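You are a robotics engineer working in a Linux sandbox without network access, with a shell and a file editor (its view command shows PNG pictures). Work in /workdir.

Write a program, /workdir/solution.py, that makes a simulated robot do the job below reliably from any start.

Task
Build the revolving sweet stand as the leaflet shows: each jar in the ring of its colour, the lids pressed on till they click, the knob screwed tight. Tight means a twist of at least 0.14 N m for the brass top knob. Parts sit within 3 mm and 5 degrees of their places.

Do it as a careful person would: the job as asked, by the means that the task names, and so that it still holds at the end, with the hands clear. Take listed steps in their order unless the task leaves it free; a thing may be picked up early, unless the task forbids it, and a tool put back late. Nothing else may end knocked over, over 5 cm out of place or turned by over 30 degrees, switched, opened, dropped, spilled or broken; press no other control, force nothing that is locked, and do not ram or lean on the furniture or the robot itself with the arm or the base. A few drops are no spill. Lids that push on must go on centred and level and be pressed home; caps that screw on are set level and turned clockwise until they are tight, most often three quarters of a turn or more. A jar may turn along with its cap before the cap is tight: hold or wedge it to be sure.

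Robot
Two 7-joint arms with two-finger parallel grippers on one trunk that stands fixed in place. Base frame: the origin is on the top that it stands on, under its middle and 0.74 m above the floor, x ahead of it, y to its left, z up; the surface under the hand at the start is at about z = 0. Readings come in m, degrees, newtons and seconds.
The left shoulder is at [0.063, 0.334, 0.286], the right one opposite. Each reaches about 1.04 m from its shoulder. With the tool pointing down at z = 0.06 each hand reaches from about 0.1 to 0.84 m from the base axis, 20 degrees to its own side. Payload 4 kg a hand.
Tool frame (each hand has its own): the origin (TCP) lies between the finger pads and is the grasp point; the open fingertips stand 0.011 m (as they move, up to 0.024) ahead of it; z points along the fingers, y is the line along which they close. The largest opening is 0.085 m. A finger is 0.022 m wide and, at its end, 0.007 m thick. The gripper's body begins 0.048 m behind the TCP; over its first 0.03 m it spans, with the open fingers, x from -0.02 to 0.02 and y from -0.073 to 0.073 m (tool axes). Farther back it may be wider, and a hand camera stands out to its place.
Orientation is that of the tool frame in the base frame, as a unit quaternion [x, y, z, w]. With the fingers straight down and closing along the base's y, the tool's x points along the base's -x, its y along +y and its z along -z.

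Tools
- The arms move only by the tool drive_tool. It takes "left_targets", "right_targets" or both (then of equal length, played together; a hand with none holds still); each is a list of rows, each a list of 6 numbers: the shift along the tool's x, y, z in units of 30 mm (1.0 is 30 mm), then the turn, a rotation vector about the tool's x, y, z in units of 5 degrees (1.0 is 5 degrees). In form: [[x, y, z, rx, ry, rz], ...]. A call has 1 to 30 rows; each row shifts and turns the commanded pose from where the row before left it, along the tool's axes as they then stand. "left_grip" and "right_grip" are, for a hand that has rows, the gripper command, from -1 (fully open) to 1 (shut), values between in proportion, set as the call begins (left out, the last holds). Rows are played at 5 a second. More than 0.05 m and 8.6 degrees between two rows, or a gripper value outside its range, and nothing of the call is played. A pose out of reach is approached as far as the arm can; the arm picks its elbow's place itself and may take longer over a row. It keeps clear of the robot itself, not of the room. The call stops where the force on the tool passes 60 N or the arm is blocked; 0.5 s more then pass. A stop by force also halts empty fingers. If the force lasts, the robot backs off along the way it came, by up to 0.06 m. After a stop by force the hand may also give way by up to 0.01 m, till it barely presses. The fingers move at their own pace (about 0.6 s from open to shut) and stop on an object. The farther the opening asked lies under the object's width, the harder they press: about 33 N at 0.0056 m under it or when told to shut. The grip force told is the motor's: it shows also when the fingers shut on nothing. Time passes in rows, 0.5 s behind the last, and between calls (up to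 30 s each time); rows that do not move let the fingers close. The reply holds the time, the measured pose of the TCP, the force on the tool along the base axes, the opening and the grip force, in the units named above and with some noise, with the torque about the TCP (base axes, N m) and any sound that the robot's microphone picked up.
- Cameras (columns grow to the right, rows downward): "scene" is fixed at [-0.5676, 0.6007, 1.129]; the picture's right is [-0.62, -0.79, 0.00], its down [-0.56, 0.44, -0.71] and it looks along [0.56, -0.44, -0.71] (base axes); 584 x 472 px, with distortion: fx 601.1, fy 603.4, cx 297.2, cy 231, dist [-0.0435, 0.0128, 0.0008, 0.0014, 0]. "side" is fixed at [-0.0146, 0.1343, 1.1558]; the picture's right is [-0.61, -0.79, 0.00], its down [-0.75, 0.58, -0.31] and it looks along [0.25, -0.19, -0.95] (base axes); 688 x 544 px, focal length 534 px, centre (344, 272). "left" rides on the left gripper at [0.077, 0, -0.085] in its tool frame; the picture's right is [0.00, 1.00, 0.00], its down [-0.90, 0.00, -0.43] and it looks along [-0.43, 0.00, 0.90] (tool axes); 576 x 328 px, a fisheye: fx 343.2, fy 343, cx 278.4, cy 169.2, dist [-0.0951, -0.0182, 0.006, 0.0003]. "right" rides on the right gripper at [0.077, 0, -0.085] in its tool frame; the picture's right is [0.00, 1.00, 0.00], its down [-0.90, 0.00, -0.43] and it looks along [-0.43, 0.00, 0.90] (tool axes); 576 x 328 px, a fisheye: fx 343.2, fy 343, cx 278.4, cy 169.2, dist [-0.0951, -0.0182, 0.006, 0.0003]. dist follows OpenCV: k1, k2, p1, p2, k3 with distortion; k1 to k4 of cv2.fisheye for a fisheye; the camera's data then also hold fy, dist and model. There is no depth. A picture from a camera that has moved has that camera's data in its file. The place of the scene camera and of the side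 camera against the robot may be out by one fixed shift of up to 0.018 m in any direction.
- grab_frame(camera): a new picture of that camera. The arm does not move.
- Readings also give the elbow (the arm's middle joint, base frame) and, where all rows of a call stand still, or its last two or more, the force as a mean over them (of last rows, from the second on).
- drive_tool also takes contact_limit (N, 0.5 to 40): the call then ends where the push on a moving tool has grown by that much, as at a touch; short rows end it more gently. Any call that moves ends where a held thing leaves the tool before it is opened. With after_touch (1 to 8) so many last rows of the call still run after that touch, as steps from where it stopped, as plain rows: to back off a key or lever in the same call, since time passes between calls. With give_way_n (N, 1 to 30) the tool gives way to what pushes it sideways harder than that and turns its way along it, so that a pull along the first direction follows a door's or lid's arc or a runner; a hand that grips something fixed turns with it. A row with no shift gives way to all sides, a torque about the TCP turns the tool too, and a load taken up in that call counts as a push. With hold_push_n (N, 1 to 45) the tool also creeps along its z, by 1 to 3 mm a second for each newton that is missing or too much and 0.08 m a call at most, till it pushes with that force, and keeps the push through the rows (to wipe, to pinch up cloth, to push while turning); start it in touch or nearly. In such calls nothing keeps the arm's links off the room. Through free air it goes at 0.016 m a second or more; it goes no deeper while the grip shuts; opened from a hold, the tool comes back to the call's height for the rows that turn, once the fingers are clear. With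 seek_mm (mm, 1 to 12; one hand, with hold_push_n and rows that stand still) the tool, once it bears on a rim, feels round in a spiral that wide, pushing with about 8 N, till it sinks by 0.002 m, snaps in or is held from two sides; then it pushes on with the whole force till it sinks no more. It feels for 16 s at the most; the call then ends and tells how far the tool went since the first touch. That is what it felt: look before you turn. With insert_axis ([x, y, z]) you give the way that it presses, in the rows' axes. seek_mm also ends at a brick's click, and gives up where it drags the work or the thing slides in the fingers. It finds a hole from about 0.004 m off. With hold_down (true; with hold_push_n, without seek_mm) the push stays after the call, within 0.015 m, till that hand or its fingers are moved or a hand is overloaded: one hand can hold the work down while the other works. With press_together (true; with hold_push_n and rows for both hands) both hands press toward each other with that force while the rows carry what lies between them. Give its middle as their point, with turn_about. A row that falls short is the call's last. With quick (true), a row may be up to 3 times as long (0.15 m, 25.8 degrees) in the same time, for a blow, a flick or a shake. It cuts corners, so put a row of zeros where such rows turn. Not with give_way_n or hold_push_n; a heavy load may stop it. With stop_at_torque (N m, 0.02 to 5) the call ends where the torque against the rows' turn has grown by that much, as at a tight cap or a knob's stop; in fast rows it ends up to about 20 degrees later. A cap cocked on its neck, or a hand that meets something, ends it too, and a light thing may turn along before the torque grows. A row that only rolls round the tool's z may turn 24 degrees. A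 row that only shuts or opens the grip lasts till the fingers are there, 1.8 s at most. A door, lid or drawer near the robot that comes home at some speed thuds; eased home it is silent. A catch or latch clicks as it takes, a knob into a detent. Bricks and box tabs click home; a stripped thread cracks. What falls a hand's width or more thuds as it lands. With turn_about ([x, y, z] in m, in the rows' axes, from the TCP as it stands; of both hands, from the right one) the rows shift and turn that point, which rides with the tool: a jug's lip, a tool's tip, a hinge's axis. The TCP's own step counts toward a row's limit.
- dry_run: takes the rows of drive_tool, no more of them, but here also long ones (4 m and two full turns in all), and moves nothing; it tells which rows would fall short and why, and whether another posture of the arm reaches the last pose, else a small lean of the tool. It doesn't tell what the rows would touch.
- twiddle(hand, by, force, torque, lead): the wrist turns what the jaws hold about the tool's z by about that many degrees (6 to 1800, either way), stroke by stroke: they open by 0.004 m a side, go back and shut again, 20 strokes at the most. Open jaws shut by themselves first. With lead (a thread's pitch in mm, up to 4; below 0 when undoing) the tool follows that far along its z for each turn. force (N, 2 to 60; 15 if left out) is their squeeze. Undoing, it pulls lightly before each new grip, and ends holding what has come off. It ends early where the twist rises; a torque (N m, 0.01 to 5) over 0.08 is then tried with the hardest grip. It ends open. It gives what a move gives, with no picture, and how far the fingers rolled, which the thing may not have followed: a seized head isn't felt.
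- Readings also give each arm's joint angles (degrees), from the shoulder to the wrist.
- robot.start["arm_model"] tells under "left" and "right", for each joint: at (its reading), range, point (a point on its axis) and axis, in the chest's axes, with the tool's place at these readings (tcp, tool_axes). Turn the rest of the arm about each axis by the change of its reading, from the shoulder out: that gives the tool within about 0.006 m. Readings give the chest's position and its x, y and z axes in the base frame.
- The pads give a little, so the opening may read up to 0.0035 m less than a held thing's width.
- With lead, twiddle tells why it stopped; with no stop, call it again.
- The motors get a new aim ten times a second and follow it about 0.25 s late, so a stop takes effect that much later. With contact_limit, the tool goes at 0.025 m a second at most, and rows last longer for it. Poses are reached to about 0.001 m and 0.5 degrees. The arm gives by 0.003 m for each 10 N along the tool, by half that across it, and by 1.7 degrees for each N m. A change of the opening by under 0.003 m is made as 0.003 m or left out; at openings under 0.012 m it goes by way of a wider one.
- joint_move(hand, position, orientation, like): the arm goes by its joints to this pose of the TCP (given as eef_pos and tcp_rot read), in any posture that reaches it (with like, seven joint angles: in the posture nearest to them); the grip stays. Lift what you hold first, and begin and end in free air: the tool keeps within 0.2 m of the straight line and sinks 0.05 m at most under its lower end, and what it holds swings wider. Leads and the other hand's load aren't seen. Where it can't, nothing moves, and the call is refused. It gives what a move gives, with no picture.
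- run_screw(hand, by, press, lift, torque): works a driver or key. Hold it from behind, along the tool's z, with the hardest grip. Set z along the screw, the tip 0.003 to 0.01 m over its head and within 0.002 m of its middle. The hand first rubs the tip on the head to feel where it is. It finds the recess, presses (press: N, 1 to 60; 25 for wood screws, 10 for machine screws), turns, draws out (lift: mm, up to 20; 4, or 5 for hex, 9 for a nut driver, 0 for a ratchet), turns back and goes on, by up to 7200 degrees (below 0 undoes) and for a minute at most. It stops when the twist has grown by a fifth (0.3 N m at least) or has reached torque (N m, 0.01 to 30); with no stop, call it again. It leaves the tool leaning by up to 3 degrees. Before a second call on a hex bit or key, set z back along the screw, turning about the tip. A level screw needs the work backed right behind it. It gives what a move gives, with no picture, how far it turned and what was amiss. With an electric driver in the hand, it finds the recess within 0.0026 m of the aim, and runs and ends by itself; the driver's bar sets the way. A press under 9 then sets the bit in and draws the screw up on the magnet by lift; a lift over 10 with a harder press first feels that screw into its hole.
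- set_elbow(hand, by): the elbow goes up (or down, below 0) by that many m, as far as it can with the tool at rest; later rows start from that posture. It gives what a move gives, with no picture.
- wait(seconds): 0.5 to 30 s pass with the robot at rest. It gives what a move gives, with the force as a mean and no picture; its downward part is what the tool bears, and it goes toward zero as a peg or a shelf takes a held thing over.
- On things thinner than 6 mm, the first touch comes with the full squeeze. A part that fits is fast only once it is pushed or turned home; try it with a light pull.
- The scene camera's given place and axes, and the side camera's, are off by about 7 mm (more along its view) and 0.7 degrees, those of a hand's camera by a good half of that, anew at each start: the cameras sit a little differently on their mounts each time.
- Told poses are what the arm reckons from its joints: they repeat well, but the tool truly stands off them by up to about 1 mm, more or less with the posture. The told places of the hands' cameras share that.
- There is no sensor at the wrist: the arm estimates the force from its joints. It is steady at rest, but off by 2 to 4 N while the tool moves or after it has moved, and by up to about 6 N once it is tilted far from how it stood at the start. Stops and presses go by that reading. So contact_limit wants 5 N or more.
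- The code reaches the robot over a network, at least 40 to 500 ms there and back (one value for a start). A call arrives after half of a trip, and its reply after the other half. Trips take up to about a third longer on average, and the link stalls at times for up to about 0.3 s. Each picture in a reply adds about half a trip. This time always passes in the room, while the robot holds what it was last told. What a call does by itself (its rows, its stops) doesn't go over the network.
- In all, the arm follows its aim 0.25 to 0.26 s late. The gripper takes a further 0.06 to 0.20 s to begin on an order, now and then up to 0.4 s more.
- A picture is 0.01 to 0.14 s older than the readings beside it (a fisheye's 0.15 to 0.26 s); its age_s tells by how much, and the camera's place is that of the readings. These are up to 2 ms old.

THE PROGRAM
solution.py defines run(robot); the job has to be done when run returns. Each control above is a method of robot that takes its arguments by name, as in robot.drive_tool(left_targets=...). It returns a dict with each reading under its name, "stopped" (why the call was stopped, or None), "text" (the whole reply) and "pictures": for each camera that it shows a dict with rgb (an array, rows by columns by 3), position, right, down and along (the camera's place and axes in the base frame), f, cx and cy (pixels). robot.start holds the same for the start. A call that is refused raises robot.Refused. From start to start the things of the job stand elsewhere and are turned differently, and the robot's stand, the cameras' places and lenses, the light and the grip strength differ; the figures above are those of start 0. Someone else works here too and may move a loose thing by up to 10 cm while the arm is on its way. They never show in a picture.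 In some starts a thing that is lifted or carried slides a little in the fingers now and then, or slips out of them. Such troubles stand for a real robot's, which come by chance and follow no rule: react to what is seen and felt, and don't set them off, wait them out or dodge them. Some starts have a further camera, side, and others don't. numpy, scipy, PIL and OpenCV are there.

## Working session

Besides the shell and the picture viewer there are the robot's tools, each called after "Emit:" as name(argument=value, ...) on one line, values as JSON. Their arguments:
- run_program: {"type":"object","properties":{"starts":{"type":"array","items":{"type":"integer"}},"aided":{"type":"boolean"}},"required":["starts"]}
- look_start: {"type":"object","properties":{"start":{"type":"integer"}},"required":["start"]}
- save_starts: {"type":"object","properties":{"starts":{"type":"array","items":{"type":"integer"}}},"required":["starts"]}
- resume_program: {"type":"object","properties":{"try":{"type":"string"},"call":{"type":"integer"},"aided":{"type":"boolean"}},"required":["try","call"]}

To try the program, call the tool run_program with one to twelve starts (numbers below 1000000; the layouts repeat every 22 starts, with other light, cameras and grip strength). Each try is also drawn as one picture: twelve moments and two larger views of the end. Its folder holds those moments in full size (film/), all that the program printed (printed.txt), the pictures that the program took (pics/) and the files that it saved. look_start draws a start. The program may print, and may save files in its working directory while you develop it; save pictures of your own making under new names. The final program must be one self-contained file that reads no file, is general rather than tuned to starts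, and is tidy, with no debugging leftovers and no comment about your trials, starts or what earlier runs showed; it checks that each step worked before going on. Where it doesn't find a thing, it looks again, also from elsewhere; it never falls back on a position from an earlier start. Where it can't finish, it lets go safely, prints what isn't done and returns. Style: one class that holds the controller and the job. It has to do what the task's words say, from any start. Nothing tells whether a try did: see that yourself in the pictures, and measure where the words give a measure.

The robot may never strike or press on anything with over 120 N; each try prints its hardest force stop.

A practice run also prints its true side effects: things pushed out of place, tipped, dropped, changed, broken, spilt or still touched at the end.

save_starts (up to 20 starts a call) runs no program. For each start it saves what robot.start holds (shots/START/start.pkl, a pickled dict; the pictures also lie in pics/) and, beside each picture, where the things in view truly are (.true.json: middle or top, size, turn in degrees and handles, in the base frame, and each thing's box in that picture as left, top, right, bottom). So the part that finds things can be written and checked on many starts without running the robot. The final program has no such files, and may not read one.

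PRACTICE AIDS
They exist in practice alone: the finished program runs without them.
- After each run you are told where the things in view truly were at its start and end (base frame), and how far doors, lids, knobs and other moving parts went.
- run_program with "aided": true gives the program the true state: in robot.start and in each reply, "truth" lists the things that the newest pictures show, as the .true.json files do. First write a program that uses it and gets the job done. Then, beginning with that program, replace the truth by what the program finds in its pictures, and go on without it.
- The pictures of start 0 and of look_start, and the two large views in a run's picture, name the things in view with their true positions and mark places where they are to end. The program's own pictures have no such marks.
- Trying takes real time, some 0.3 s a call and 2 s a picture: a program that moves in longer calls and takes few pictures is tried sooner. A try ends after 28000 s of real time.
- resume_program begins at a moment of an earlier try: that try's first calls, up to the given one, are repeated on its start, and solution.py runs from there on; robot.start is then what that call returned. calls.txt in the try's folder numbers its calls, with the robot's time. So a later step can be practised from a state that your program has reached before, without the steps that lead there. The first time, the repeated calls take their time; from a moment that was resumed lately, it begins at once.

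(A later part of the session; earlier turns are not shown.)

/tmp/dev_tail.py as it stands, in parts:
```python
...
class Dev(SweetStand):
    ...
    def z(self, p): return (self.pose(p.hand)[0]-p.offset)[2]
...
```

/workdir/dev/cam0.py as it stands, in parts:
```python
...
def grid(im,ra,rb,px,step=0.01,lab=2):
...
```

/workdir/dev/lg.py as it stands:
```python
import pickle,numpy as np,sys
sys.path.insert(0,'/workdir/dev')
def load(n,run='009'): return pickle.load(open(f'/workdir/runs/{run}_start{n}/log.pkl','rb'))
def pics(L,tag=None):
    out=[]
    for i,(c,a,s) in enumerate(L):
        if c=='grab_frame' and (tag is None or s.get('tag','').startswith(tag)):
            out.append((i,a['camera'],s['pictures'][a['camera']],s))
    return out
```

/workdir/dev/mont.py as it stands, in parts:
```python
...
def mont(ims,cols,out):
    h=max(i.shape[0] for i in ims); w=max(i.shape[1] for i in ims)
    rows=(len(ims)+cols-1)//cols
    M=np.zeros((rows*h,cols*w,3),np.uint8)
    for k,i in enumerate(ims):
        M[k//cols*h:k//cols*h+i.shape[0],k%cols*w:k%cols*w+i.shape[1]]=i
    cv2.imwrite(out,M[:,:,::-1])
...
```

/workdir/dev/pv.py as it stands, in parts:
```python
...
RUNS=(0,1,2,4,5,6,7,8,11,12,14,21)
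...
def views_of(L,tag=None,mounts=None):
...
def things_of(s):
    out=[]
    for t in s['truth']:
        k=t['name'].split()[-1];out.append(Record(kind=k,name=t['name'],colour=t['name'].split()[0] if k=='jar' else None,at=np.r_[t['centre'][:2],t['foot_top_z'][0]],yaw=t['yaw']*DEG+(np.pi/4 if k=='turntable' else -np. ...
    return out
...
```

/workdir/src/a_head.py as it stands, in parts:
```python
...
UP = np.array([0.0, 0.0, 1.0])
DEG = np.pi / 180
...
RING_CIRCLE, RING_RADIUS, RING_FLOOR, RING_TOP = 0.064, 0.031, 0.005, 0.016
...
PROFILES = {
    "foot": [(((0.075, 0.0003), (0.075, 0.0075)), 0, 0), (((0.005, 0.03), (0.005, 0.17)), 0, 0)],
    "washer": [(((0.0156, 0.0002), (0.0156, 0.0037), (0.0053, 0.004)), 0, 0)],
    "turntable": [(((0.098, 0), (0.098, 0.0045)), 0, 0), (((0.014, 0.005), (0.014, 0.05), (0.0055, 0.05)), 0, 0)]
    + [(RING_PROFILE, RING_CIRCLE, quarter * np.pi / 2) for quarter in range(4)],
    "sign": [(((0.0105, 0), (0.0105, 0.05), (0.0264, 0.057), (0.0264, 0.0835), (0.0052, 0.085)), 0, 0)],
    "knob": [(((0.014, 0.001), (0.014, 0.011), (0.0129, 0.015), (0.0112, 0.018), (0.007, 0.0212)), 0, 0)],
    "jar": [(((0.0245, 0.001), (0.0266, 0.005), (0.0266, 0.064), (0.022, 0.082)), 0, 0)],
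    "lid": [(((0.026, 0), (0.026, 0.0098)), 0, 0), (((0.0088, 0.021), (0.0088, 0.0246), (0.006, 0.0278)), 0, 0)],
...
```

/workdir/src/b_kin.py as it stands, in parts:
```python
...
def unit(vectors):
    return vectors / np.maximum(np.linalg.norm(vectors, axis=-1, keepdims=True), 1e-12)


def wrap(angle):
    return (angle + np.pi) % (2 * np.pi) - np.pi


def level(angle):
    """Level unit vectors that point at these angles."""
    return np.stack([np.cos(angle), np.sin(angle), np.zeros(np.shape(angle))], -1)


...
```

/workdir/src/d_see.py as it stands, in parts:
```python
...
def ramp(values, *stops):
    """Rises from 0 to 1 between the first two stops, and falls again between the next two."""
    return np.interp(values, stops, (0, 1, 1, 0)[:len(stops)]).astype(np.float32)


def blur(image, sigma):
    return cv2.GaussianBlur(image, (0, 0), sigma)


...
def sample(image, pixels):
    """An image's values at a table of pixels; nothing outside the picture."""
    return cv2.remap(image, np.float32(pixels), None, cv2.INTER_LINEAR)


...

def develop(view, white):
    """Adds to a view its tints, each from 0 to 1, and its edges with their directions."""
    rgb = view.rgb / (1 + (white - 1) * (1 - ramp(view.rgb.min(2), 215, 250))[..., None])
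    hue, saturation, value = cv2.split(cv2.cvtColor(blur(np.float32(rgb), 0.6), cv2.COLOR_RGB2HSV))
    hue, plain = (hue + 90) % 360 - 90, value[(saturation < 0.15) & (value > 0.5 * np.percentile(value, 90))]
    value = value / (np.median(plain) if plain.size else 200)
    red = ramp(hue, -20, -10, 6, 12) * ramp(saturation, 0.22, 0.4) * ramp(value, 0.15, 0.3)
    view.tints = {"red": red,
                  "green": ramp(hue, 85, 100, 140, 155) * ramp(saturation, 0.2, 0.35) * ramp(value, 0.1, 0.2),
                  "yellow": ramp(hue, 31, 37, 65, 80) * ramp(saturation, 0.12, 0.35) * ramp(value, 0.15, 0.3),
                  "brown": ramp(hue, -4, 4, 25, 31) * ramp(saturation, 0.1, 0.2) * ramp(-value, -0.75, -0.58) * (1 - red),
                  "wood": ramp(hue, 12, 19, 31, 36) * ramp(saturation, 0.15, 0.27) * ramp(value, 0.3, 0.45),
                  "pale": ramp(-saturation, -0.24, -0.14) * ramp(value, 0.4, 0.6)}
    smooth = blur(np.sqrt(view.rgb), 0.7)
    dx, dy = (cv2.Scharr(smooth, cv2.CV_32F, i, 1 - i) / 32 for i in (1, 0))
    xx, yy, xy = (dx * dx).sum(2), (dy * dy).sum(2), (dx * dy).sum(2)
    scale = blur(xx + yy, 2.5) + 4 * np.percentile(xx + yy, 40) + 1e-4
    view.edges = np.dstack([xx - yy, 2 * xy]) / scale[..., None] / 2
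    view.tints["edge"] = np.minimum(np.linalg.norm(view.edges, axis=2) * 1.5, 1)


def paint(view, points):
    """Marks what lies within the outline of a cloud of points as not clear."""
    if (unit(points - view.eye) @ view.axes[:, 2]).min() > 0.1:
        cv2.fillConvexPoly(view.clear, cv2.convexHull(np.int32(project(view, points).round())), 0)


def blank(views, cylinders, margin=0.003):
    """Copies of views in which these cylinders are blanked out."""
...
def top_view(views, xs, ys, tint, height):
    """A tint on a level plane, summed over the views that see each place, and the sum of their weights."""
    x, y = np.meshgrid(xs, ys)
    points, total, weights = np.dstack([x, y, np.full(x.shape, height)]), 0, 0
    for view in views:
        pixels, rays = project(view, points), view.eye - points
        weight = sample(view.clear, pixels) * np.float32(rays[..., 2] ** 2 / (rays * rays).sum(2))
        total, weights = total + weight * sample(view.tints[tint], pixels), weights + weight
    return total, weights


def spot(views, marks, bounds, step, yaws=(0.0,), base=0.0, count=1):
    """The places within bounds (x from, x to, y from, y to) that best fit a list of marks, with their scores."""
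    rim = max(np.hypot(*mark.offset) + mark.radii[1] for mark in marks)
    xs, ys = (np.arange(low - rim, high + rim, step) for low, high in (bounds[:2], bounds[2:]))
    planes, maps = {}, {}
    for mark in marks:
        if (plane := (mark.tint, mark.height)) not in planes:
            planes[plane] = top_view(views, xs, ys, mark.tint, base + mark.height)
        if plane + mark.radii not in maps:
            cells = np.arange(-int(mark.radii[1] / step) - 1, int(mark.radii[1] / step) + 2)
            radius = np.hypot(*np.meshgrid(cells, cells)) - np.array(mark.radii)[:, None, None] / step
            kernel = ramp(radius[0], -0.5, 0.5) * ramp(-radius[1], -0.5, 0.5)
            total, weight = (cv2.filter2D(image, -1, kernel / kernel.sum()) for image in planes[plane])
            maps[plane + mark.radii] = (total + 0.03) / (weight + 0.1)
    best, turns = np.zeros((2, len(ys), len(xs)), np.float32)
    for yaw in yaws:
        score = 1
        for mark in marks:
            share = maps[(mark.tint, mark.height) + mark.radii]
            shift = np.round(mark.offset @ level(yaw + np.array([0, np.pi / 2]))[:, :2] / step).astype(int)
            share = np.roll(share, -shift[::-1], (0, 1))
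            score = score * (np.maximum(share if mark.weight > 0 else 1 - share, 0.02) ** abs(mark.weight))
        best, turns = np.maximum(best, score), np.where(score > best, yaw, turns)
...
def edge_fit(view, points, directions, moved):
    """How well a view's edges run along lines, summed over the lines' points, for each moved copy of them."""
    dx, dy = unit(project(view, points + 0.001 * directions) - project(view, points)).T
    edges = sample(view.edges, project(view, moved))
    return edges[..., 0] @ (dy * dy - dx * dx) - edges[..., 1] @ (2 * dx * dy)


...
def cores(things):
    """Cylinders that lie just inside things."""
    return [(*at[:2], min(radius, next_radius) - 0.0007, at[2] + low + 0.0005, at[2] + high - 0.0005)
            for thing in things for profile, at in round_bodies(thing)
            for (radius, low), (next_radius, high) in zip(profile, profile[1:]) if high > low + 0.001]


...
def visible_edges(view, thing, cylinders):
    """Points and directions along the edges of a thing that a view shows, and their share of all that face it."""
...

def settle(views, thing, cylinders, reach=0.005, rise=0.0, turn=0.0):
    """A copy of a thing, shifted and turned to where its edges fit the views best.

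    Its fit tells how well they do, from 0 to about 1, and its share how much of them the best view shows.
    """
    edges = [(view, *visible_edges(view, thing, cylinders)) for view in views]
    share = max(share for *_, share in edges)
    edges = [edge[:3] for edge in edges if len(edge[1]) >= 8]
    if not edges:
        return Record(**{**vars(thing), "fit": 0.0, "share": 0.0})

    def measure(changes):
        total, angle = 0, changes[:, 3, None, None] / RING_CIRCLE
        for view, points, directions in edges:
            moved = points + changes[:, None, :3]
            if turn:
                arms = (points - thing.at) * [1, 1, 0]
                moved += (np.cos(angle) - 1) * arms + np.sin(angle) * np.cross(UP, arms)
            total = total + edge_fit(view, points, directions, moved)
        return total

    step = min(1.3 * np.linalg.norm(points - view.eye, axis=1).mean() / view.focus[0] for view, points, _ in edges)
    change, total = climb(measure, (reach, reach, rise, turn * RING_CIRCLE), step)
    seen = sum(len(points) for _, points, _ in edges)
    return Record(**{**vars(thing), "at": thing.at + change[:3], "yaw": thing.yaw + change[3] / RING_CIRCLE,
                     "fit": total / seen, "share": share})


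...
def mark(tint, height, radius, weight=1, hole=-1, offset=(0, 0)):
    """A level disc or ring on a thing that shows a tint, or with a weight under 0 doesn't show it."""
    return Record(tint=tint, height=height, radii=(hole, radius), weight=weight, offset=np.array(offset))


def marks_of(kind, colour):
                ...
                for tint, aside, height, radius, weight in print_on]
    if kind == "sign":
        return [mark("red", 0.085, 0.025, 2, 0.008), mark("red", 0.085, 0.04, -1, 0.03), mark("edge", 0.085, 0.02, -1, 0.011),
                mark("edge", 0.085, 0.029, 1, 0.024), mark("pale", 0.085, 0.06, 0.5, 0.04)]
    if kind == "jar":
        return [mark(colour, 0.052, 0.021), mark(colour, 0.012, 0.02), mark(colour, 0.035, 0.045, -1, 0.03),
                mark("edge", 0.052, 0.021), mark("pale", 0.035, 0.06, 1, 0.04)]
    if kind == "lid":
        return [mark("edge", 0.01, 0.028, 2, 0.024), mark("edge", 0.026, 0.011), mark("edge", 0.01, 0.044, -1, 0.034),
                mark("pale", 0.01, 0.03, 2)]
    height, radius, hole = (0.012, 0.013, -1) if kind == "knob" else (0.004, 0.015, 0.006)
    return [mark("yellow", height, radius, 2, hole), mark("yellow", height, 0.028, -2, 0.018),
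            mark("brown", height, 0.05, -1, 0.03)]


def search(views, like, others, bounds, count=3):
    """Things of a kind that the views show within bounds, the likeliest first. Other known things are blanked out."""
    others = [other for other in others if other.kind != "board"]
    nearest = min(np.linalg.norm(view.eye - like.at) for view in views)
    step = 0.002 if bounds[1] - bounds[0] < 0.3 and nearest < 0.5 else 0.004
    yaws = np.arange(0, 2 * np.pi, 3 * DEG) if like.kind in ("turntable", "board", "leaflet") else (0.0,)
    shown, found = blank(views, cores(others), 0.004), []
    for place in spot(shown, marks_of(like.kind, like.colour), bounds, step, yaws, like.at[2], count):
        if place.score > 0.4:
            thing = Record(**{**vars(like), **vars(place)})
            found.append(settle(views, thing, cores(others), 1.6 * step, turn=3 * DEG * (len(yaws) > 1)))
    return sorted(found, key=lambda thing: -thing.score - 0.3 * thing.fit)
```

View /workdir/v/a.png

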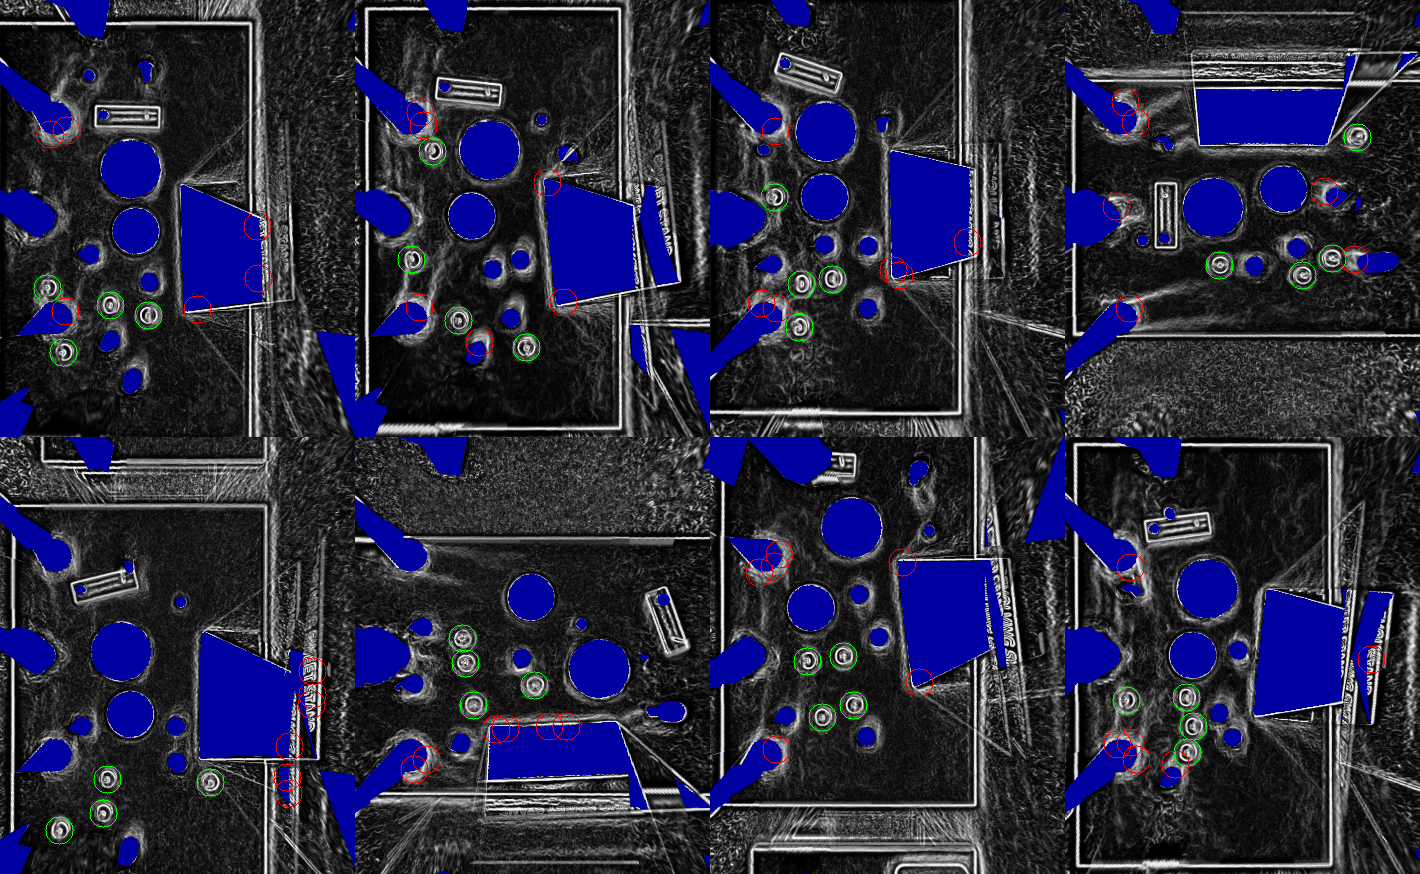

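```bash
cd /workdir/dev; cat > cl.py <<'E'
from pv import *
import collections,time
R=collections.defaultdict(list)
for n in map(int,sys.argv[1:]):
    L=load(n);M=pickle.load(open(f'cal{n}.pkl','rb'))
    for v in views_of(L,'look',M):
        T=[t for t in things_of(v.s) if t.kind in PROFILES and t.kind not in('board','leaflet')];name=v.tag[5:]
        t=min([t for t in T if t.name==name],key=lambda t:np.linalg.norm(t.at-v.tcp));O=[o for o in T if o is not t]
        t0=time.time();F=search([v],t,O,(t.at[0]-.117,t.at[0]+.12,t.at[1]-.113,t.at[1]+.12));t0=time.time()-t0
        ang=np.degrees(np.arccos(unit(v.eye-t.at)[2]))
        if not F: print('none',n,v.i,name);continue
        f=F[0];e=(f.at-t.at)*1e3;ex=e@unit(v.tool[:,0]*[1,1,0]);ey=e@v.tool[:,1];b=[g for g in F[1:] if np.linalg.norm(g.at-t.at)>.045]
        R[t.kind].append((ex,ey,f.score,f.fit,b[0].score if b else 0,b[0].fit if b else 0,t0,ang,wrap(f.yaw-t.yaw)/DEG*(t.kind=='turntable')))
        if np.hypot(ex,ey)>1.8 or f.score<.68: print(n,v.i,name,'ang %.0f err %.1f %.1f s %.2f f %.2f tilt'%(ang,ex,ey,f.score,f.fit),t.tilt)
for k,a in R.items():
    a=np.array(a);print(f'{k:9}',len(a),'mean',a[:,:2].mean(0),'sd',a[:,:2].std(0),'score',a[:,2].min().round(2),np.median(a[:,2]).round(2),'fit',a[:,3].min().round(2),np.median(a[:,3]).round(2),'2nd',a[:,4].max().round(2),a[:,5].max().round(2),'t',a[:,6].mean().round(2),'yaw',abs(a[:,8]).max().round(1))
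E
export OMP_NUM_THREADS=1; python3 cl.py 0 1 2 4 5 6 > /tmp/m1 2>&1 & python3 cl.py 7 8 11 12 14 21 > /tmp/m2 2>&1; wait; cat /tmp/m1 /tmp/m2
```

```text
0 37 sweet stand turntable ang 55 err 2.9 -0.6 s 0.75 f 0.34 tilt 0
0 131 green sweet jar ang 30 err -1.8 -0.4 s 0.75 f 0.52 tilt 0
0 179 sweet jar lid ang 9 err -0.1 -0.0 s 0.65 f 0.69 tilt 0
0 199 sweet jar lid ang 34 err 5.1 1.7 s 0.63 f 0.28 tilt 0
0 216 sweet jar lid ang 23 err 3.0 0.1 s 0.61 f 0.33 tilt 0
0 235 sweet jar lid ang 24 err 0.1 -0.4 s 0.60 f 0.80 tilt 0
0 255 sweet jar lid ang 36 err 5.7 0.2 s 0.62 f 0.30 tilt 0
1 133 yellow sweet jar ang 31 err -1.9 0.9 s 0.73 f 0.47 tilt 0
1 151 brown sweet jar ang 32 err -3.1 -0.4 s 0.75 f 0.34 tilt 0
1 165 sweet jar lid ang 23 err 1.2 -0.6 s 0.67 f 0.67 tilt 0
1 185 sweet jar lid ang 35 err 5.0 0.3 s 0.64 f 0.38 tilt 0
1 210 sweet jar lid ang 2 err 0.1 0.0 s 0.67 f 0.83 tilt 0
1 231 sweet jar lid ang 35 err 12.1 -0.6 s 0.64 f 0.26 tilt 0
2 40 sweet stand turntable ang 54 err -1.4 -0.1 s 0.64 f 0.62 tilt 0
2 167 sweet jar lid ang 47 err 10.2 0.7 s 0.63 f 0.24 tilt 0
2 187 sweet jar lid ang 35 err 12.2 0.6 s 0.66 f 0.22 tilt 0
2 207 sweet jar lid ang 23 err 3.0 0.7 s 0.60 f 0.32 tilt 0
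2 221 sweet jar lid ang 23 err 6.9 -1.5 s 0.60 f 0.23 tilt 0
2 235 sweet jar lid ang 23 err 7.4 4.5 s 0.64 f 0.27 tilt 0
2 249 sweet jar lid ang 23 err 6.9 4.9 s 0.64 f 0.27 tilt 0
4 115 red sweet jar ang 31 err -2.4 0.7 s 0.76 f 0.47 tilt 0
4 130 green sweet jar ang 42 err -1.3 -0.2 s 0.68 f 0.48 tilt 0
4 180 sweet jar lid ang 34 err 10.0 -0.7 s 0.64 f 0.20 tilt 0
4 200 sweet jar lid ang 23 err -0.4 0.1 s 0.63 f 0.86 tilt 0
4 219 sweet jar lid ang 23 err 3.1 -0.2 s 0.66 f 0.30 tilt 0
4 239 sweet jar lid ang 35 err 4.3 0.2 s 0.64 f 0.33 tilt 0
5 41 sweet stand turntable ang 53 err -1.0 -2.0 s 0.75 f 0.62 tilt 0
6 101 red sweet jar ang 43 err 3.9 -0.8 s 0.68 f 0.33 tilt 0
washer    6 mean [ 0.59 -0.28] sd [0.45 0.33] score 0.79 0.81 fit 0.77 0.81 2nd 0.58 0.21 t 0.02 yaw 0.0
turntable 6 mean [-0.05 -0.43] sd [1.57 0.74] score 0.64 0.73 fit 0.34 0.6 2nd 0.45 0.21 t 0.25 yaw 2.2
sign      6 mean [-0.04 -0.35] sd [0.32 0.58] score 0.72 0.75 fit 0.91 0.99 2nd 0.48 0.08 t 0.04 yaw 0.0
knob      8 mean [ 0.04 -0.31] sd [0.65 0.48] score 0.87 0.95 fit 0.78 0.89 2nd 0.6 0.68 t 0.02 yaw 0.0
jar       20 mean [-0.42  0.01] sd [1.55 0.44] score 0.68 0.74 fit 0.33 0.5 2nd 0.47 0.26 t 0.04 yaw 0.0
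lid       19 mean [5.05 0.53] sd [3.96 1.58] score 0.6 0.64 fit 0.2 0.3 2nd 0.62 0.38 t 0.03 yaw 0.0
7 24 brass thrust washer ang 60 err 1.6 -1.0 s 0.81 f 0.75 tilt 0
8 40 sweet stand turntable ang 54 err 0.6 -0.6 s 0.60 f 0.54 tilt 0
8 125 green sweet jar ang 30 err -2.2 -0.4 s 0.75 f 0.42 tilt 0
8 175 sweet jar lid ang 23 err -0.3 -0.4 s 0.65 f 0.80 tilt 0
8 193 sweet jar lid ang 23 err -0.2 -0.5 s 0.61 f 0.87 tilt 0
8 213 sweet jar lid ang 23 err 6.9 -2.0 s 0.62 f 0.18 tilt 0
8 234 sweet jar lid ang 34 err 11.2 -0.8 s 0.65 f 0.21 tilt 0
11 137 yellow sweet jar ang 32 err -2.3 -0.2 s 0.76 f 0.44 tilt 0
11 152 brown sweet jar ang 31 err -5.1 0.5 s 0.75 f 0.40 tilt 0
11 167 sweet jar lid ang 10 err 0.3 -0.9 s 0.66 f 0.69 tilt 0
11 186 sweet jar lid ang 23 err 11.5 0.2 s 0.64 f 0.16 tilt 0
11 205 sweet jar lid ang 10 err 0.5 0.6 s 0.66 f 0.67 tilt 0
11 225 sweet jar lid ang 34 err 11.5 0.1 s 0.65 f 0.22 tilt 0
12 44 sweet stand turntable ang 44 err -0.4 0.7 s 0.57 f 0.63 tilt 0
12 129 green sweet jar ang 22 err 2.4 -0.7 s 0.75 f 0.46 tilt 0
12 168 brown sweet jar ang 32 err -2.4 -1.0 s 0.75 f 0.50 tilt 0
12 187 sweet jar lid ang 34 err 4.9 0.6 s 0.59 f 0.25 tilt 0
12 208 sweet jar lid ang 35 err 5.0 1.6 s 0.63 f 0.29 tilt 0
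12 230 sweet jar lid ang 34 err 5.2 -0.2 s 0.61 f 0.29 tilt 0
12 251 sweet jar lid ang 35 err 4.4 3.2 s 0.63 f 0.26 tilt 0
14 87 brass top knob ang 47 err -5.5 1.1 s 0.84 f 0.36 tilt 24
14 141 green sweet jar ang 31 err -2.9 -0.6 s 0.73 f 0.49 tilt 0
14 186 sweet jar lid ang 21 err 3.5 -1.6 s 0.64 f 0.29 tilt 0
14 203 sweet jar lid ang 21 err 12.2 -3.9 s 0.65 f 0.22 tilt 0
14 221 sweet jar lid ang 22 err 0.9 -0.3 s 0.61 f 0.81 tilt 0
14 241 sweet jar lid ang 34 err 8.0 0.4 s 0.65 f 0.27 tilt 0
14 259 sweet jar lid ang 9 err 1.2 -4.1 s 0.65 f 0.17 tilt 0
21 22 brass thrust washer ang 61 err -2.8 -0.7 s 0.80 f 0.79 tilt 0
21 130 yellow sweet jar ang 31 err -1.6 -1.1 s 0.77 f 0.41 tilt 0
21 147 brown sweet jar ang 31 err -1.8 0.4 s 0.66 f 0.53 tilt 0
21 165 sweet jar lid ang 34 err 5.2 -0.5 s 0.64 f 0.24 tilt 0
21 182 sweet jar lid ang 21 err 0.2 0.9 s 0.58 f 0.57 tilt 0
21 202 sweet jar lid ang 23 err 4.1 -1.2 s 0.66 f 0.25 tilt 0
21 222 sweet jar lid ang 8 err -0.5 -0.2 s 0.66 f 0.59 tilt 0
washer    6 mean [-0.19 -0.37] sd [1.36 0.43] score 0.8 0.81 fit 0.75 0.78 2nd 0.66 0.59 t 0.02 yaw 0.0
turntable 6 mean [-0.19 -0.11] sd [0.72 0.48] score 0.57 0.72 fit 0.49 0.66 2nd 0.42 0.09 t 0.24 yaw 2.2
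sign      6 mean [-0.1   0.05] sd [0.32 0.32] score 0.74 0.75 fit 0.91 1.03 2nd 0.51 0.48 t 0.04 yaw 0.0
knob      6 mean [-1.37  0.43] sd [1.87 0.68] score 0.84 0.95 fit 0.36 0.66 2nd 0.6 0.72 t 0.02 yaw 0.0
jar       20 mean [-1.31 -0.08] sd [1.45 0.49] score 0.66 0.75 fit 0.4 0.49 2nd 0.48 0.27 t 0.04 yaw 0.0
lid       21 mean [ 4.56 -0.42] sd [4.2  1.58] score 0.58 0.64 fit 0.16 0.27 2nd 0.62 0.3 t 0.03 yaw 0.0
```

```bash
cd /workdir && python3 - <<'E'
s=open('src/d_see.py').read()
a=s.index('    smooth = blur(np.sqrt(view.rgb)');b=s.index('def paint(')
s=s[:a]+'''    view.edges = edge_field(view.rgb)
    view.tints["edge"] = np.minimum(np.linalg.norm(view.edges, axis=2) * 1.5, 1)


'''+s[b:]
s=s.replace('''def develop(''','''def edge_field(rgb):
    """Edges as the cosine and sine of twice their normal's angle, about 1 long whatever their contrast."""
    smooth = blur(np.sqrt(rgb), 0.7)
    dx, dy = (cv2.Scharr(smooth, cv2.CV_32F, i, 1 - i) / 32 for i in (1, 0))
    xx, yy, xy = (dx * dx).sum(2), (dy * dy).sum(2), (dx * dy).sum(2)
    grain = np.percentile(np.append((xx + yy)[rgb[..., 0] > 0], 0), 40)
    return np.float32(np.dstack([xx - yy, 2 * xy]) / (2 * blur(xx + yy, 2.5) + 8 * grain + 2e-4)[..., None])


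def develop(''')
s=s.replace('''        total, weights = total + weight * sample(view.tints[tint], pixels), weights + weight
''','''        values = edge_field(sample(view.rgb, pixels)) if tint == "rim" else sample(view.tints[tint], pixels)[..., None]
        total, weights = total + weight[..., None] * values, weights + weight
''')
a=s.index('            cells = np.arange');b=s.index('    best, turns = np.zeros')
s=s[:a]+'''            maps[plane + mark.radii] = mark_shares(mark, step, *planes[plane])
'''+s[b:]
s=s.replace('''def spot(''','''def mark_shares(mark, step, total, weights):
    """For each place of a top view, the share of a mark round it that shows the tint. A rim has to run round it."""
    x, y = np.meshgrid(*[np.arange(-int(mark.radii[1] / step) - 1, int(mark.radii[1] / step) + 2)] * 2)
    radius, angle = np.hypot(x, y) - np.array(mark.radii)[:, None, None] / step, 2 * np.arctan2(y, x)
    kernel = ramp(radius[0], -0.5, 0.5) * ramp(-radius[1], -0.5, 0.5)
    kernel /= kernel.sum()
    factors = (np.cos(angle), np.sin(angle)) if mark.tint == "rim" else (1,)
    total = sum(cv2.filter2D(total[..., i], -1, kernel * factor) for i, factor in enumerate(factors))
    return (total + 0.01 + 0.05 * (mark.weight < 0)) / (cv2.filter2D(weights, -1, kernel) + 0.1)


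def spot(''')
s=s.replace('''        return [mark("edge", 0.01, 0.028, 2, 0.024), mark("edge", 0.026, 0.011), mark("edge", 0.01, 0.044, -1, 0.034),
                mark("pale", 0.01, 0.03, 2)]''','''        return [mark("rim", 0.0098, 0.0273, 2, 0.0247), mark("rim", 0.026, 0.0095, 1, 0.005), mark("pale", 0.01, 0.03, 2),
                mark("edge", 0.01, 0.044, -1, 0.034)]''')
s=s.replace("(plane := (mark.tint, mark.height)) not in planes","(plane := (mark.tint, mark.height)) not in planes").replace("maps[plane + mark.radii]","maps[plane + mark.radii]")
open('src/d_see.py','w').write(s)
E
cd dev; cat > jar.py <<'E'
from pv import *
D=[]
for n in RUNS:
    L=load(n);M=pickle.load(open(f'cal{n}.pkl','rb'))
    for v in views_of(L,'look',M):
        if not v.tag.endswith('jar'): continue
        T=things_of(v.s);t=[t for t in T if t.name==v.tag[5:]][0];v=blank([v],cores([o for o in T if o is not t and o.kind in PROFILES]))[0]
        c=t.colour;v.tints['own']=np.maximum(v.tints[c],v.tints['wood']) if c=='brown' else v.tints[c];v.tints['dark']=1-v.tints['pale'];D.append((v,t))
for tint in('own','dark'):
  for r,z0,z1 in((.022,.008,.052),(.024,.008,.052),(.024,.008,.046),(.024,.008,.058),(.026,.008,.052),(.024,.004,.052),(.026,.014,.046)):
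    E=[]
    for v,t in D:
        f=spot([v],[mark(tint,z0,r),mark(tint,z1,r)],(t.at[0]-.0103,t.at[0]+.01,t.at[1]-.0102,t.at[1]+.01),.0007)[0]
        e=(f.at-t.at)*1e3;E.append((e@unit(v.tool[:,0]*[1,1,0]),e@v.tool[:,1],np.degrees(np.arccos(unit(v.eye-t.at)[2]))))
    E=np.array(E);print(tint,r,z0,z1,'mean',E[:,:2].mean(0),'sd',E[:,:2].std(0),'max',abs(E[:,:2]).max(0),'slope',np.polyfit(E[:,2],E[:,0],1))
E
export OMP_NUM_THREADS=1; python3 cl.py 0 1 2 4 5 6 7 8 11 12 14 21 | grep -v "jar ang\|turntable ang" > /tmp/m1 2>&1 & python3 jar.py > /tmp/m2 2>&1; wait; grep -v "sweet jar lid ang .* err -\?[01]\.. -\?[01]\.." /tmp/m1; cat /tmp/m2
```

```text
0 72 brass top knob ang 49 err 4.7 0.4 s 0.82 f 0.35 tilt 0
7 24 brass thrust washer ang 60 err 1.6 -1.0 s 0.73 f 0.75 tilt 0
14 87 brass top knob ang 47 err -3.6 2.2 s 0.79 f 0.27 tilt 24
21 22 brass thrust washer ang 61 err -2.8 -0.7 s 0.72 f 0.79 tilt 0
washer    12 mean [ 0.2  -0.32] sd [1.09 0.39] score 0.71 0.73 fit 0.75 0.8 2nd 0.53 0.12 t 0.02 yaw 0.0
turntable 12 mean [ 0.22 -0.42] sd [1.2  1.08] score 0.43 0.66 fit 0.34 0.56 2nd 0.0 0.0 t 0.22 yaw 2.8
sign      12 mean [-0.07 -0.15] sd [0.32 0.51] score 0.69 0.72 fit 0.91 1.01 2nd 0.42 0.07 t 0.04 yaw 0.0
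knob      14 mean [-0.15  0.16] sd [1.67 0.82] score 0.79 0.92 fit 0.27 0.84 2nd 0.0 0.0 t 0.02 yaw 0.0
jar       40 mean [-0.85 -0.03] sd [1.55 0.46] score 0.63 0.72 fit 0.33 0.5 2nd 0.4 0.07 t 0.04 yaw 0.0
lid       40 mean [-0.06 -0.03] sd [0.55 0.47] score 0.5 0.65 fit 0.47 0.74 2nd 0.45 0.37 t 0.03 yaw 0.0
own 0.022 0.008 0.052 mean [-3.39 -0.03] sd [2.32 0.68] max [9.07 2.08] slope [-0.14  0.75]
own 0.024 0.008 0.052 mean [-3.91 -0.09] sd [2.82 0.77] max [9.8  1.87] slope [-0.18  1.28]
own 0.024 0.008 0.046 mean [-6.62 -0.07] sd [3.65 0.65] max [11.2   1.61] slope [-0.3   1.93]
own 0.024 0.008 0.058 mean [-2.14 -0.08] sd [2.47 0.99] max [9.62 2.99] slope [-0.1   0.66]
own 0.026 0.008 0.052 mean [-4.77 -0.  ] sd [3.27 0.95] max [10.04  3.05] slope [-0.21  1.16]
own 0.024 0.004 0.052 mean [-4.73 -0.09] sd [3.03 0.75] max [10.17  2.27] slope [-0.22  1.71]
own 0.026 0.014 0.046 mean [-5.98 -0.09] sd [3.51 0.74] max [10.46  1.82] slope [-0.28  2.04]
dark 0.022 0.008 0.052 mean [-1.57 -0.16] sd [1.61 1.  ] max [4.6  4.54] slope [ 0.01 -1.89]
dark 0.024 0.008 0.052 mean [-2.73 -0.17] sd [1.6 0.7] max [8.45 2.3 ] slope [-0.05 -1.42]
dark 0.024 0.008 0.046 mean [-5.31 -0.19] sd [2.46 0.77] max [8.82 2.77] slope [-0.14 -1.22]
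dark 0.024 0.008 0.058 mean [-0.47 -0.16] sd [1.98 0.96] max [6.24 2.67] slope [ 0.07 -2.48]
dark 0.026 0.008 0.052 mean [-3.43  0.04] sd [2.58 0.99] max [9.86 2.71] slope [-0.11 -0.11]
dark 0.024 0.004 0.052 mean [-3.59 -0.19] sd [1.81 0.76] max [9.13 2.3 ] slope [-0.07 -1.5 ]
dark 0.026 0.014 0.046 mean [-5.35 -0.25] sd [2.52 0.96] max [9.68 3.41] slope [-0.17 -0.5 ]
```

```bash
cd /workdir/dev; cat > jar.py <<'E'
from pv import *
import pv
D=[]
for n in RUNS:
    L=load(n);M=pickle.load(open(f'cal{n}.pkl','rb'))
    for v in views_of(L,'look',M):
        T=things_of(v.s)
        for t in T:
            if t.kind=='jar' and t.at[2]<.01 and np.linalg.norm(t.at-v.eye)<.36:
                O=cores([o for o in T if o is not t and o.kind in PROFILES])
                if visible_edges(v,t,O)[2]>.9: D.append((v,t,O))
print(len(D))
# mean edge response for the near and the far half of a rim, by radius and height
ST=.0004;r,z=np.meshgrid(np.arange(.014,.031,ST),np.arange(-.004,.09,ST));H=np.zeros((3,)+r.shape);N=0
for v,t,O in D:
    ang=np.degrees(np.arccos(unit(v.eye-t.at-.04*UP)[2]))
    if not 22<ang<55 or np.linalg.norm(t.at-v.eye)>.25: continue
    b=np.arctan2(*(v.eye-t.at)[1::-1]);N+=1
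    for k,a in enumerate((b+np.linspace(-1,1,16),b+np.pi+np.linspace(-1,1,16),b+np.pi/2+np.r_[np.linspace(-.5,.5,8),np.pi+np.linspace(-.5,.5,8)])):
        H[k]+=edge_fit(v,t.at+.024*level(a)+.04*UP,level(a+np.pi/2),t.at+r.reshape(-1,1,1)*level(a)+z.reshape(-1,1,1)*UP).reshape(r.shape)/16
H/=N;print(N,H.max((1,2)))
from cam0 import grid
mont([grid(cv2.resize(cv2.applyColorMap(np.uint8(np.clip(h[::-1]/.6,0,1)*255),cv2.COLORMAP_JET)[...,::-1],None,fx=4,fy=4,interpolation=cv2.INTER_NEAREST),(.014,.031),(-.004,.09),.0001,.005,1) for h in H],3,'/workdir/v/a.png')
pickle.dump([(Record(**{k:x for k,x in vars(v).items() if k not in('s','rgb','tints')}),t,O) for v,t,O in D],open('/tmp/jars.pkl','wb'))
E
python3 jar.py
```

```text
40
35 [0.54 0.28 0.72]
```

View /workdir/v/a.png

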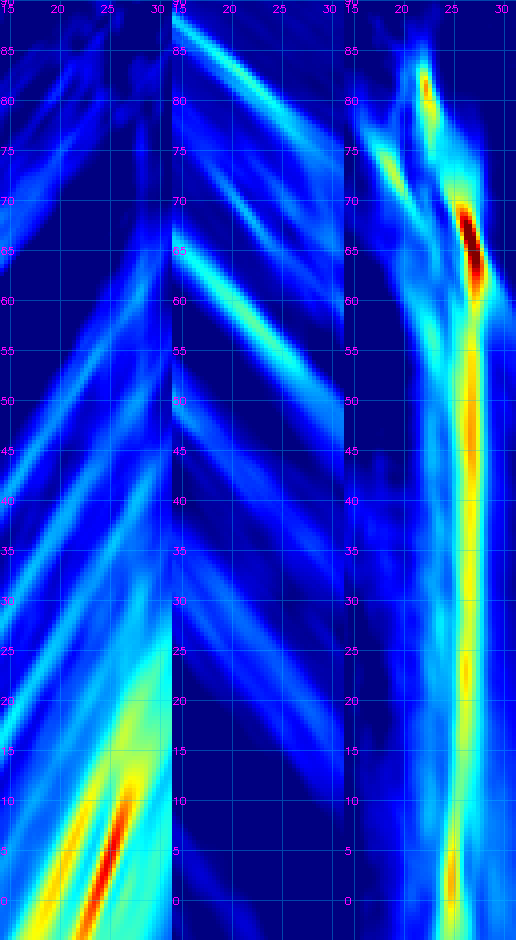

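```bash
cd /workdir/dev; cat > jar2.py <<'E'
from pv import *
D=pickle.load(open('/tmp/jars.pkl','rb'));rng=np.random.default_rng(0)
for name,prof in dict(a=[((.0243,.0015),(.0262,.02),(.0262,.03),(.0266,.04),(.0266,.0655),(.0222,.0815))],b=[((.0243,.0015),(.0265,.025),(.0265,.0655),(.0222,.0815))],c=[((.0243,.0015),(.0265,.025),(.0265,.0655),(.0222,.0815)),((.0265,.0655),),((.0222,.0815),)],d=[((.0245,.002),(.0265,.04),(.0265,.0655),(.0222,.0815)),((.0265,.0655),(.0222,.0815))]).items():
    PROFILES['jar']=[(p,0,0) for p in prof];E=[]
    for v,t,O in D:
        g=Record(**vars(t));g.at=t.at+np.r_[rng.uniform(-.002,.002,2),0]
        f=settle([v],g,O,.007);e=(f.at-t.at)*1e3;E.append((e@unit(v.tool[:,0]*[1,1,0]),e@v.tool[:,1],f.fit))
    E=np.array(E);print(name,'mean',E.mean(0),'sd',E.std(0),'worst',np.sort(abs(E[:,0]))[-4:])
E
python3 jar2.py
```

```text
a mean [-0.25 -0.04  0.64] sd [0.6  0.54 0.15] worst [1.2  1.24 1.57 1.66]
b mean [-0.21 -0.03  0.65] sd [0.58 0.55 0.15] worst [1.19 1.2  1.45 1.46]
c mean [ 0.01 -0.03  0.52] sd [0.58 0.52 0.14] worst [0.96 1.03 1.25 1.28]
d mean [ 0.08 -0.04  0.55] sd [0.6  0.53 0.18] worst [1.05 1.12 1.14 1.52]
```

```bash
cd /workdir && python3 - <<'E'
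s=open('src/a_head.py').read()
s=s.replace("(((0.0245, 0.001), (0.0266, 0.005), (0.0266, 0.064), (0.022, 0.082)), 0, 0)","(((0.0243, 0.0015), (0.0265, 0.025), (0.0265, 0.0655), (0.0222, 0.0815)), 0, 0)")
open('src/a_head.py','w').write(s)
s=open('src/d_see.py').read()
s=s.replace("def settle(views, thing, cylinders, reach=0.005, rise=0.0, turn=0.0):","def settle(views, thing, cylinders, reach, turn=0.0, ways=np.eye(3)[:2]):")
s=s.replace("changes[:, 3, None, None] / RING_CIRCLE","changes[:, -1, None, None] / RING_CIRCLE").replace("moved = points + changes[:, None, :3]","moved = points + changes[:, None, :-1] @ ways")
s=s.replace("(reach, reach, rise, turn * RING_CIRCLE)","[reach] * len(ways) + [turn * RING_CIRCLE]").replace('thing.at + change[:3], "yaw": thing.yaw + change[3] /','thing.at + change[:-1] @ ways, "yaw": thing.yaw + change[-1] /')
s=s.replace("cores(others), 1.6 * step, turn=3 * DEG * (len(yaws) > 1)","cores(others), 0.006, 4 * DEG * (len(yaws) > 1)")
s=s.replace("shifted and turned to where","shifted along some ways and turned to where")
open('src/d_see.py','w').write(s)
E
cd dev; cat > hv.py <<'E'
from pv import *
import collections
R=collections.defaultdict(list)
for n in map(int,sys.argv[1:]):
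    L=load(n);M=pickle.load(open(f'cal{n}.pkl','rb'));G=None
    for v in views_of(L,None,M):
        T=[t for t in things_of(v.s) if t.kind in PROFILES and t.kind not in('board','leaflet')];name=v.tag[v.tag.find(' ')+1:];c=[t for t in T if t.name==name]
        if not c: continue
        t=min(c,key=lambda t:np.linalg.norm(t.centre-v.tcp));t.at=t.centre-UP*dict(washer=.002,turntable=.025,sign=.0425,knob=.011,jar=.041,lid=.014)[t.kind];O=[o for o in T if o is not t]
        if v.tag.startswith('grip'): G=v.tcp-t.at;GT=v.tool
        ah=np.cross(v.tool[:,1],UP)
        if v.tag.startswith('hover'):
            g=Record(**vars(t));g.at=v.tcp-(G@np.cross(GT[:,1],UP))*ah-G[2]*UP
            f=settle([v],g,[],.009,0,np.array([ah,UP]));e=(f.at-t.at)*1e3;sl=(t.at-g.at)*1e3
            R['hand '+t.kind].append((e@ah,e[2],f.fit,f.share))
            if max(abs(e@ah),abs(e[2]))>2 or np.linalg.norm(sl)>2 or t.tilt>3: print(n,v.i,name,'slid %.1f %.1f tilt %d  err %.1f %.1f fit %.2f share %.2f'%(sl@ah,sl[2],t.tilt,e@ah,e[2],f.fit,f.share))
        if v.tag.startswith(('hover','after')):
            k='turntable' if t.kind in('jar','lid') else 'foot' if t.kind in('washer','turntable') else 'sign' if t.kind=='knob' else 'turntable'
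            for u in [u for u in T if u.kind==k and u is not t]:
                g=Record(**vars(u));g.at=u.at+[.001,-.0015,0];g.yaw+=3*DEG
                f=settle([v],g,cores([o for o in T if o is not u]),.004,8*DEG*(k=='turntable'));e=(f.at-u.at)*1e3
                R[v.tag[:5]+' '+t.kind+'>'+k].append((np.hypot(*e[:2]),wrap(f.yaw-u.yaw)/DEG*(k=='turntable'),f.fit,f.share))
for k,a in sorted(R.items()):
    a=np.array(a);print(f'{k:24}',len(a),'mean',a[:,:2].mean(0),'sd',a[:,:2].std(0),'max',abs(a[:,:2]).max(0),'fit',a[:,2].min().round(2),np.median(a[:,2]).round(2),'share',a[:,3].min().round(2),np.median(a[:,3]).round(2))
E
export OMP_NUM_THREADS=1; python3 cl.py 0 1 2 4 5 6 7 8 11 12 14 21 | grep -v " ang " > /tmp/m1 2>&1 & python3 hv.py 0 1 2 4 5 6 7 8 11 12 14 21 > /tmp/m2 2>&1; wait; cat /tmp/m1 /tmp/m2
```

```text
washer    12 mean [ 0.18 -0.32] sd [1.06 0.37] score 0.71 0.73 fit 0.75 0.8 2nd 0.53 0.12 t 0.02 yaw 0.0
turntable 12 mean [-0.74 -0.16] sd [0.67 0.68] score 0.43 0.66 fit 0.56 0.75 2nd 0.0 0.0 t 0.4 yaw 1.2
sign      12 mean [-0.07 -0.16] sd [0.33 0.52] score 0.69 0.72 fit 0.91 1.01 2nd 0.42 0.07 t 0.04 yaw 0.0
knob      14 mean [-0.64 -0.06] sd [1.56 0.6 ] score 0.79 0.92 fit 0.39 0.85 2nd 0.0 0.0 t 0.02 yaw 0.0
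jar       40 mean [-0.18 -0.02] sd [0.56 0.42] score 0.63 0.72 fit 0.41 0.64 2nd 0.4 0.15 t 0.05 yaw 0.0
lid       40 mean [-0.06 -0.04] sd [0.55 0.46] score 0.5 0.65 fit 0.47 0.74 2nd 0.45 0.55 t 0.04 yaw 0.0
0 95 brass top knob slid 0.2 -0.9 tilt 0  err -1.9 2.8 fit 0.88 share 0.63
0 120 red sweet jar slid -0.2 0.4 tilt 0  err -7.9 9.0 fit 0.45 share 0.42
0 137 green sweet jar slid -0.2 -0.1 tilt 0  err 6.8 -1.7 fit 0.39 share 0.44
0 154 yellow sweet jar slid -0.3 0.4 tilt 0  err 7.7 -1.6 fit 0.47 share 0.40
0 171 brown sweet jar slid 0.7 -0.8 tilt 0  err -0.6 -3.6 fit 1.11 share 0.44
0 261 sweet jar lid slid -0.1 -4.9 tilt 0  err -0.0 0.2 fit 0.72 share 0.77
1 104 red sweet jar slid 0.2 -0.2 tilt 0  err 7.3 0.0 fit 0.50 share 0.44
1 122 green sweet jar slid 1.1 -0.6 tilt 0  err 7.7 -4.3 fit 0.39 share 0.59
1 139 yellow sweet jar slid -0.1 -0.6 tilt 1  err -0.0 -2.8 fit 0.58 share 0.45
1 157 brown sweet jar slid 0.6 -0.1 tilt 0  err -0.6 -3.9 fit 0.43 share 0.60
2 108 red sweet jar slid 0.8 0.3 tilt 1  err -1.0 -3.3 fit 0.56 share 0.41
2 122 green sweet jar slid 0.5 -0.0 tilt 0  err 8.5 -3.2 fit 0.38 share 0.44
2 138 yellow sweet jar slid 0.2 0.1 tilt 0  err -0.7 -4.0 fit 0.43 share 0.40
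4 29 brass thrust washer slid -0.6 0.6 tilt 0  err 2.8 -1.1 fit 1.01 share 0.73
4 121 red sweet jar slid -0.4 0.6 tilt 1  err 0.7 -2.3 fit 0.35 share 0.42
4 153 yellow sweet jar slid 0.7 0.3 tilt 0  err -0.6 -4.5 fit 0.47 share 0.41
4 170 brown sweet jar slid -0.5 0.3 tilt 0  err 0.1 -7.5 fit 0.44 share 0.47
4 186 sweet jar lid slid -0.1 0.7 tilt 0  err 1.2 -2.3 fit 0.49 share 0.76
5 67 sweet stand sign slid 0.4 -0.6 tilt 1  err -3.2 2.3 fit 0.72 share 0.77
5 85 brass top knob slid 0.1 0.3 tilt 1  err -2.2 1.2 fit 0.83 share 0.67
6 26 brass thrust washer slid 0.9 0.4 tilt 1  err 2.4 -1.3 fit 0.85 share 0.45
6 107 red sweet jar slid -0.1 0.3 tilt 0  err 0.4 -4.9 fit 0.37 share 0.33
6 122 green sweet jar slid -0.8 -0.0 tilt 1  err -0.8 -4.2 fit 0.53 share 0.41
6 136 yellow sweet jar slid -0.0 -0.2 tilt 0  err -0.7 -6.4 fit 0.38 share 0.40
8 93 brass top knob slid 0.1 0.2 tilt 1  err -1.7 2.6 fit 0.66 share 0.69
8 116 red sweet jar slid -0.6 -0.0 tilt 0  err 6.9 -1.5 fit 0.37 share 0.46
8 150 yellow sweet jar slid -0.1 -0.4 tilt 0  err -1.0 -3.7 fit 0.51 share 0.33
8 165 brown sweet jar slid 0.2 0.1 tilt 0  err -0.8 -3.0 fit 0.50 share 0.40
11 88 brass top knob slid 0.9 -1.1 tilt 0  err -2.0 2.4 fit 0.75 share 0.69
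11 111 red sweet jar slid 0.6 -0.0 tilt 0  err -1.2 -6.6 fit 0.48 share 0.48
11 126 green sweet jar slid 0.4 0.2 tilt 0  err -0.6 -5.2 fit 0.47 share 0.46
11 143 yellow sweet jar slid 1.0 -0.5 tilt 0  err 5.3 1.0 fit 0.44 share 0.40
11 158 brown sweet jar slid 0.1 -0.0 tilt 0  err -0.1 -5.1 fit 0.41 share 0.38
11 192 sweet jar lid slid -0.7 0.6 tilt 0  err 1.1 -2.6 fit 0.52 share 0.75
12 94 brass top knob slid 4.3 -0.6 tilt 1  err 4.1 -6.9 fit 0.55 share 0.37
12 118 red sweet jar slid -0.1 -0.2 tilt 0  err -0.1 -3.6 fit 0.42 share 0.45
12 135 green sweet jar slid 0.6 0.3 tilt 0  err -0.6 -7.8 fit 0.43 share 0.44
12 157 yellow sweet jar slid 1.0 0.3 tilt 0  err 0.1 -2.4 fit 0.45 share 0.49
14 29 brass thrust washer slid -0.8 -0.8 tilt 4  err 10.2 -2.4 fit 0.68 share 0.75
14 93 brass top knob slid -0.4 -0.6 tilt 24  err 3.3 0.3 fit 0.57 share 0.71
14 132 red sweet jar slid -0.5 -0.0 tilt 0  err 6.5 1.2 fit 0.44 share 0.39
14 147 green sweet jar slid 0.3 0.4 tilt 0  err 1.2 7.9 fit 0.38 share 0.40
14 178 brown sweet jar slid -0.1 -0.1 tilt 0  err -1.2 -8.4 fit 0.93 share 0.53
14 227 sweet jar lid slid 0.0 -4.6 tilt 0  err 0.2 -1.0 fit 0.70 share 0.74
21 28 brass thrust washer slid 0.0 1.0 tilt 1  err 5.9 -2.8 fit 0.68 share 0.13
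21 118 green sweet jar slid 0.1 -0.0 tilt 0  err 8.8 -1.5 fit 0.31 share 0.52
21 136 yellow sweet jar slid -0.7 0.3 tilt 0  err 0.2 -6.1 fit 0.39 share 0.48
after jar>turntable      40 mean [1.14 0.04] sd [0.6  0.43] max [2.55 0.89] fit 0.4 0.75 share 0.36 0.72
after knob>sign          14 mean [0.82 0.  ] sd [0.66 0.  ] max [2.71 0.  ] fit 0.0 0.85 share 0.0 0.74
after lid>turntable      40 mean [1.   0.65] sd [0.78 1.51] max [3.93 7.36] fit 0.0 0.7 share 0.0 0.42
after sign>turntable     11 mean [ 0.78 -0.03] sd [0.49 0.29] max [1.56 0.44] fit 0.74 0.79 share 0.43 0.72
after turntable>foot     11 mean [1.56 0.  ] sd [0.91 0.  ] max [3.66 0.  ] fit 0.55 0.65 share 0.1 0.21
after washer>foot        12 mean [0.7 0. ] sd [0.43 0.  ] max [1.49 0.  ] fit 0.79 0.9 share 0.29 0.31
hand jar                 40 mean [ 1.3  -2.62] sd [3.53 3.39] max [8.79 8.99] fit 0.31 0.44 share 0.33 0.44
hand knob                14 mean [-0.55  0.63] sd [1.86 2.34] max [4.06 6.93] fit 0.55 0.8 share 0.37 0.68
hand lid                 40 mean [ 0.46 -0.76] sd [0.53 0.81] max [1.63 2.6 ] fit 0.35 0.63 share 0.17 0.75
hand sign                11 mean [-0.88  0.84] sd [0.95 0.65] max [3.15 2.3 ] fit 0.65 0.84 share 0.46 0.72
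hand turntable           11 mean [0.14 0.46] sd [0.51 0.47] max [1.1  1.35] fit 0.51 0.62 share 0.47 0.63
hand washer              12 mean [ 1.74 -0.7 ] sd [3.2  1.03] max [10.19  2.84] fit 0.68 0.92 share 0.13 0.74
hover jar>turntable      40 mean [1.11 0.04] sd [0.72 0.35] max [4.29 0.83] fit 0.31 0.75 share 0.06 0.6
hover knob>sign          14 mean [1.18 0.  ] sd [1.39 0.  ] max [6. 0.] fit 0.0 0.7 share 0.0 0.71
hover lid>turntable      40 mean [1.22 1.23] sd [0.88 1.84] max [4.34 5.67] fit 0.0 0.72 share 0.0 0.4
hover sign>turntable     11 mean [ 0.89 -0.05] sd [0.3  0.28] max [1.31 0.44] fit 0.72 0.79 share 0.61 0.84
hover turntable>foot     11 mean [1.8 0. ] sd [0. 0.] max [1.8 0. ] fit 0.0 0.0 share 0.0 0.0
hover washer>foot        12 mean [0.89 0.  ] sd [0.88 0.  ] max [3.29 0.  ] fit 0.47 0.93 share 0.15 0.4
```

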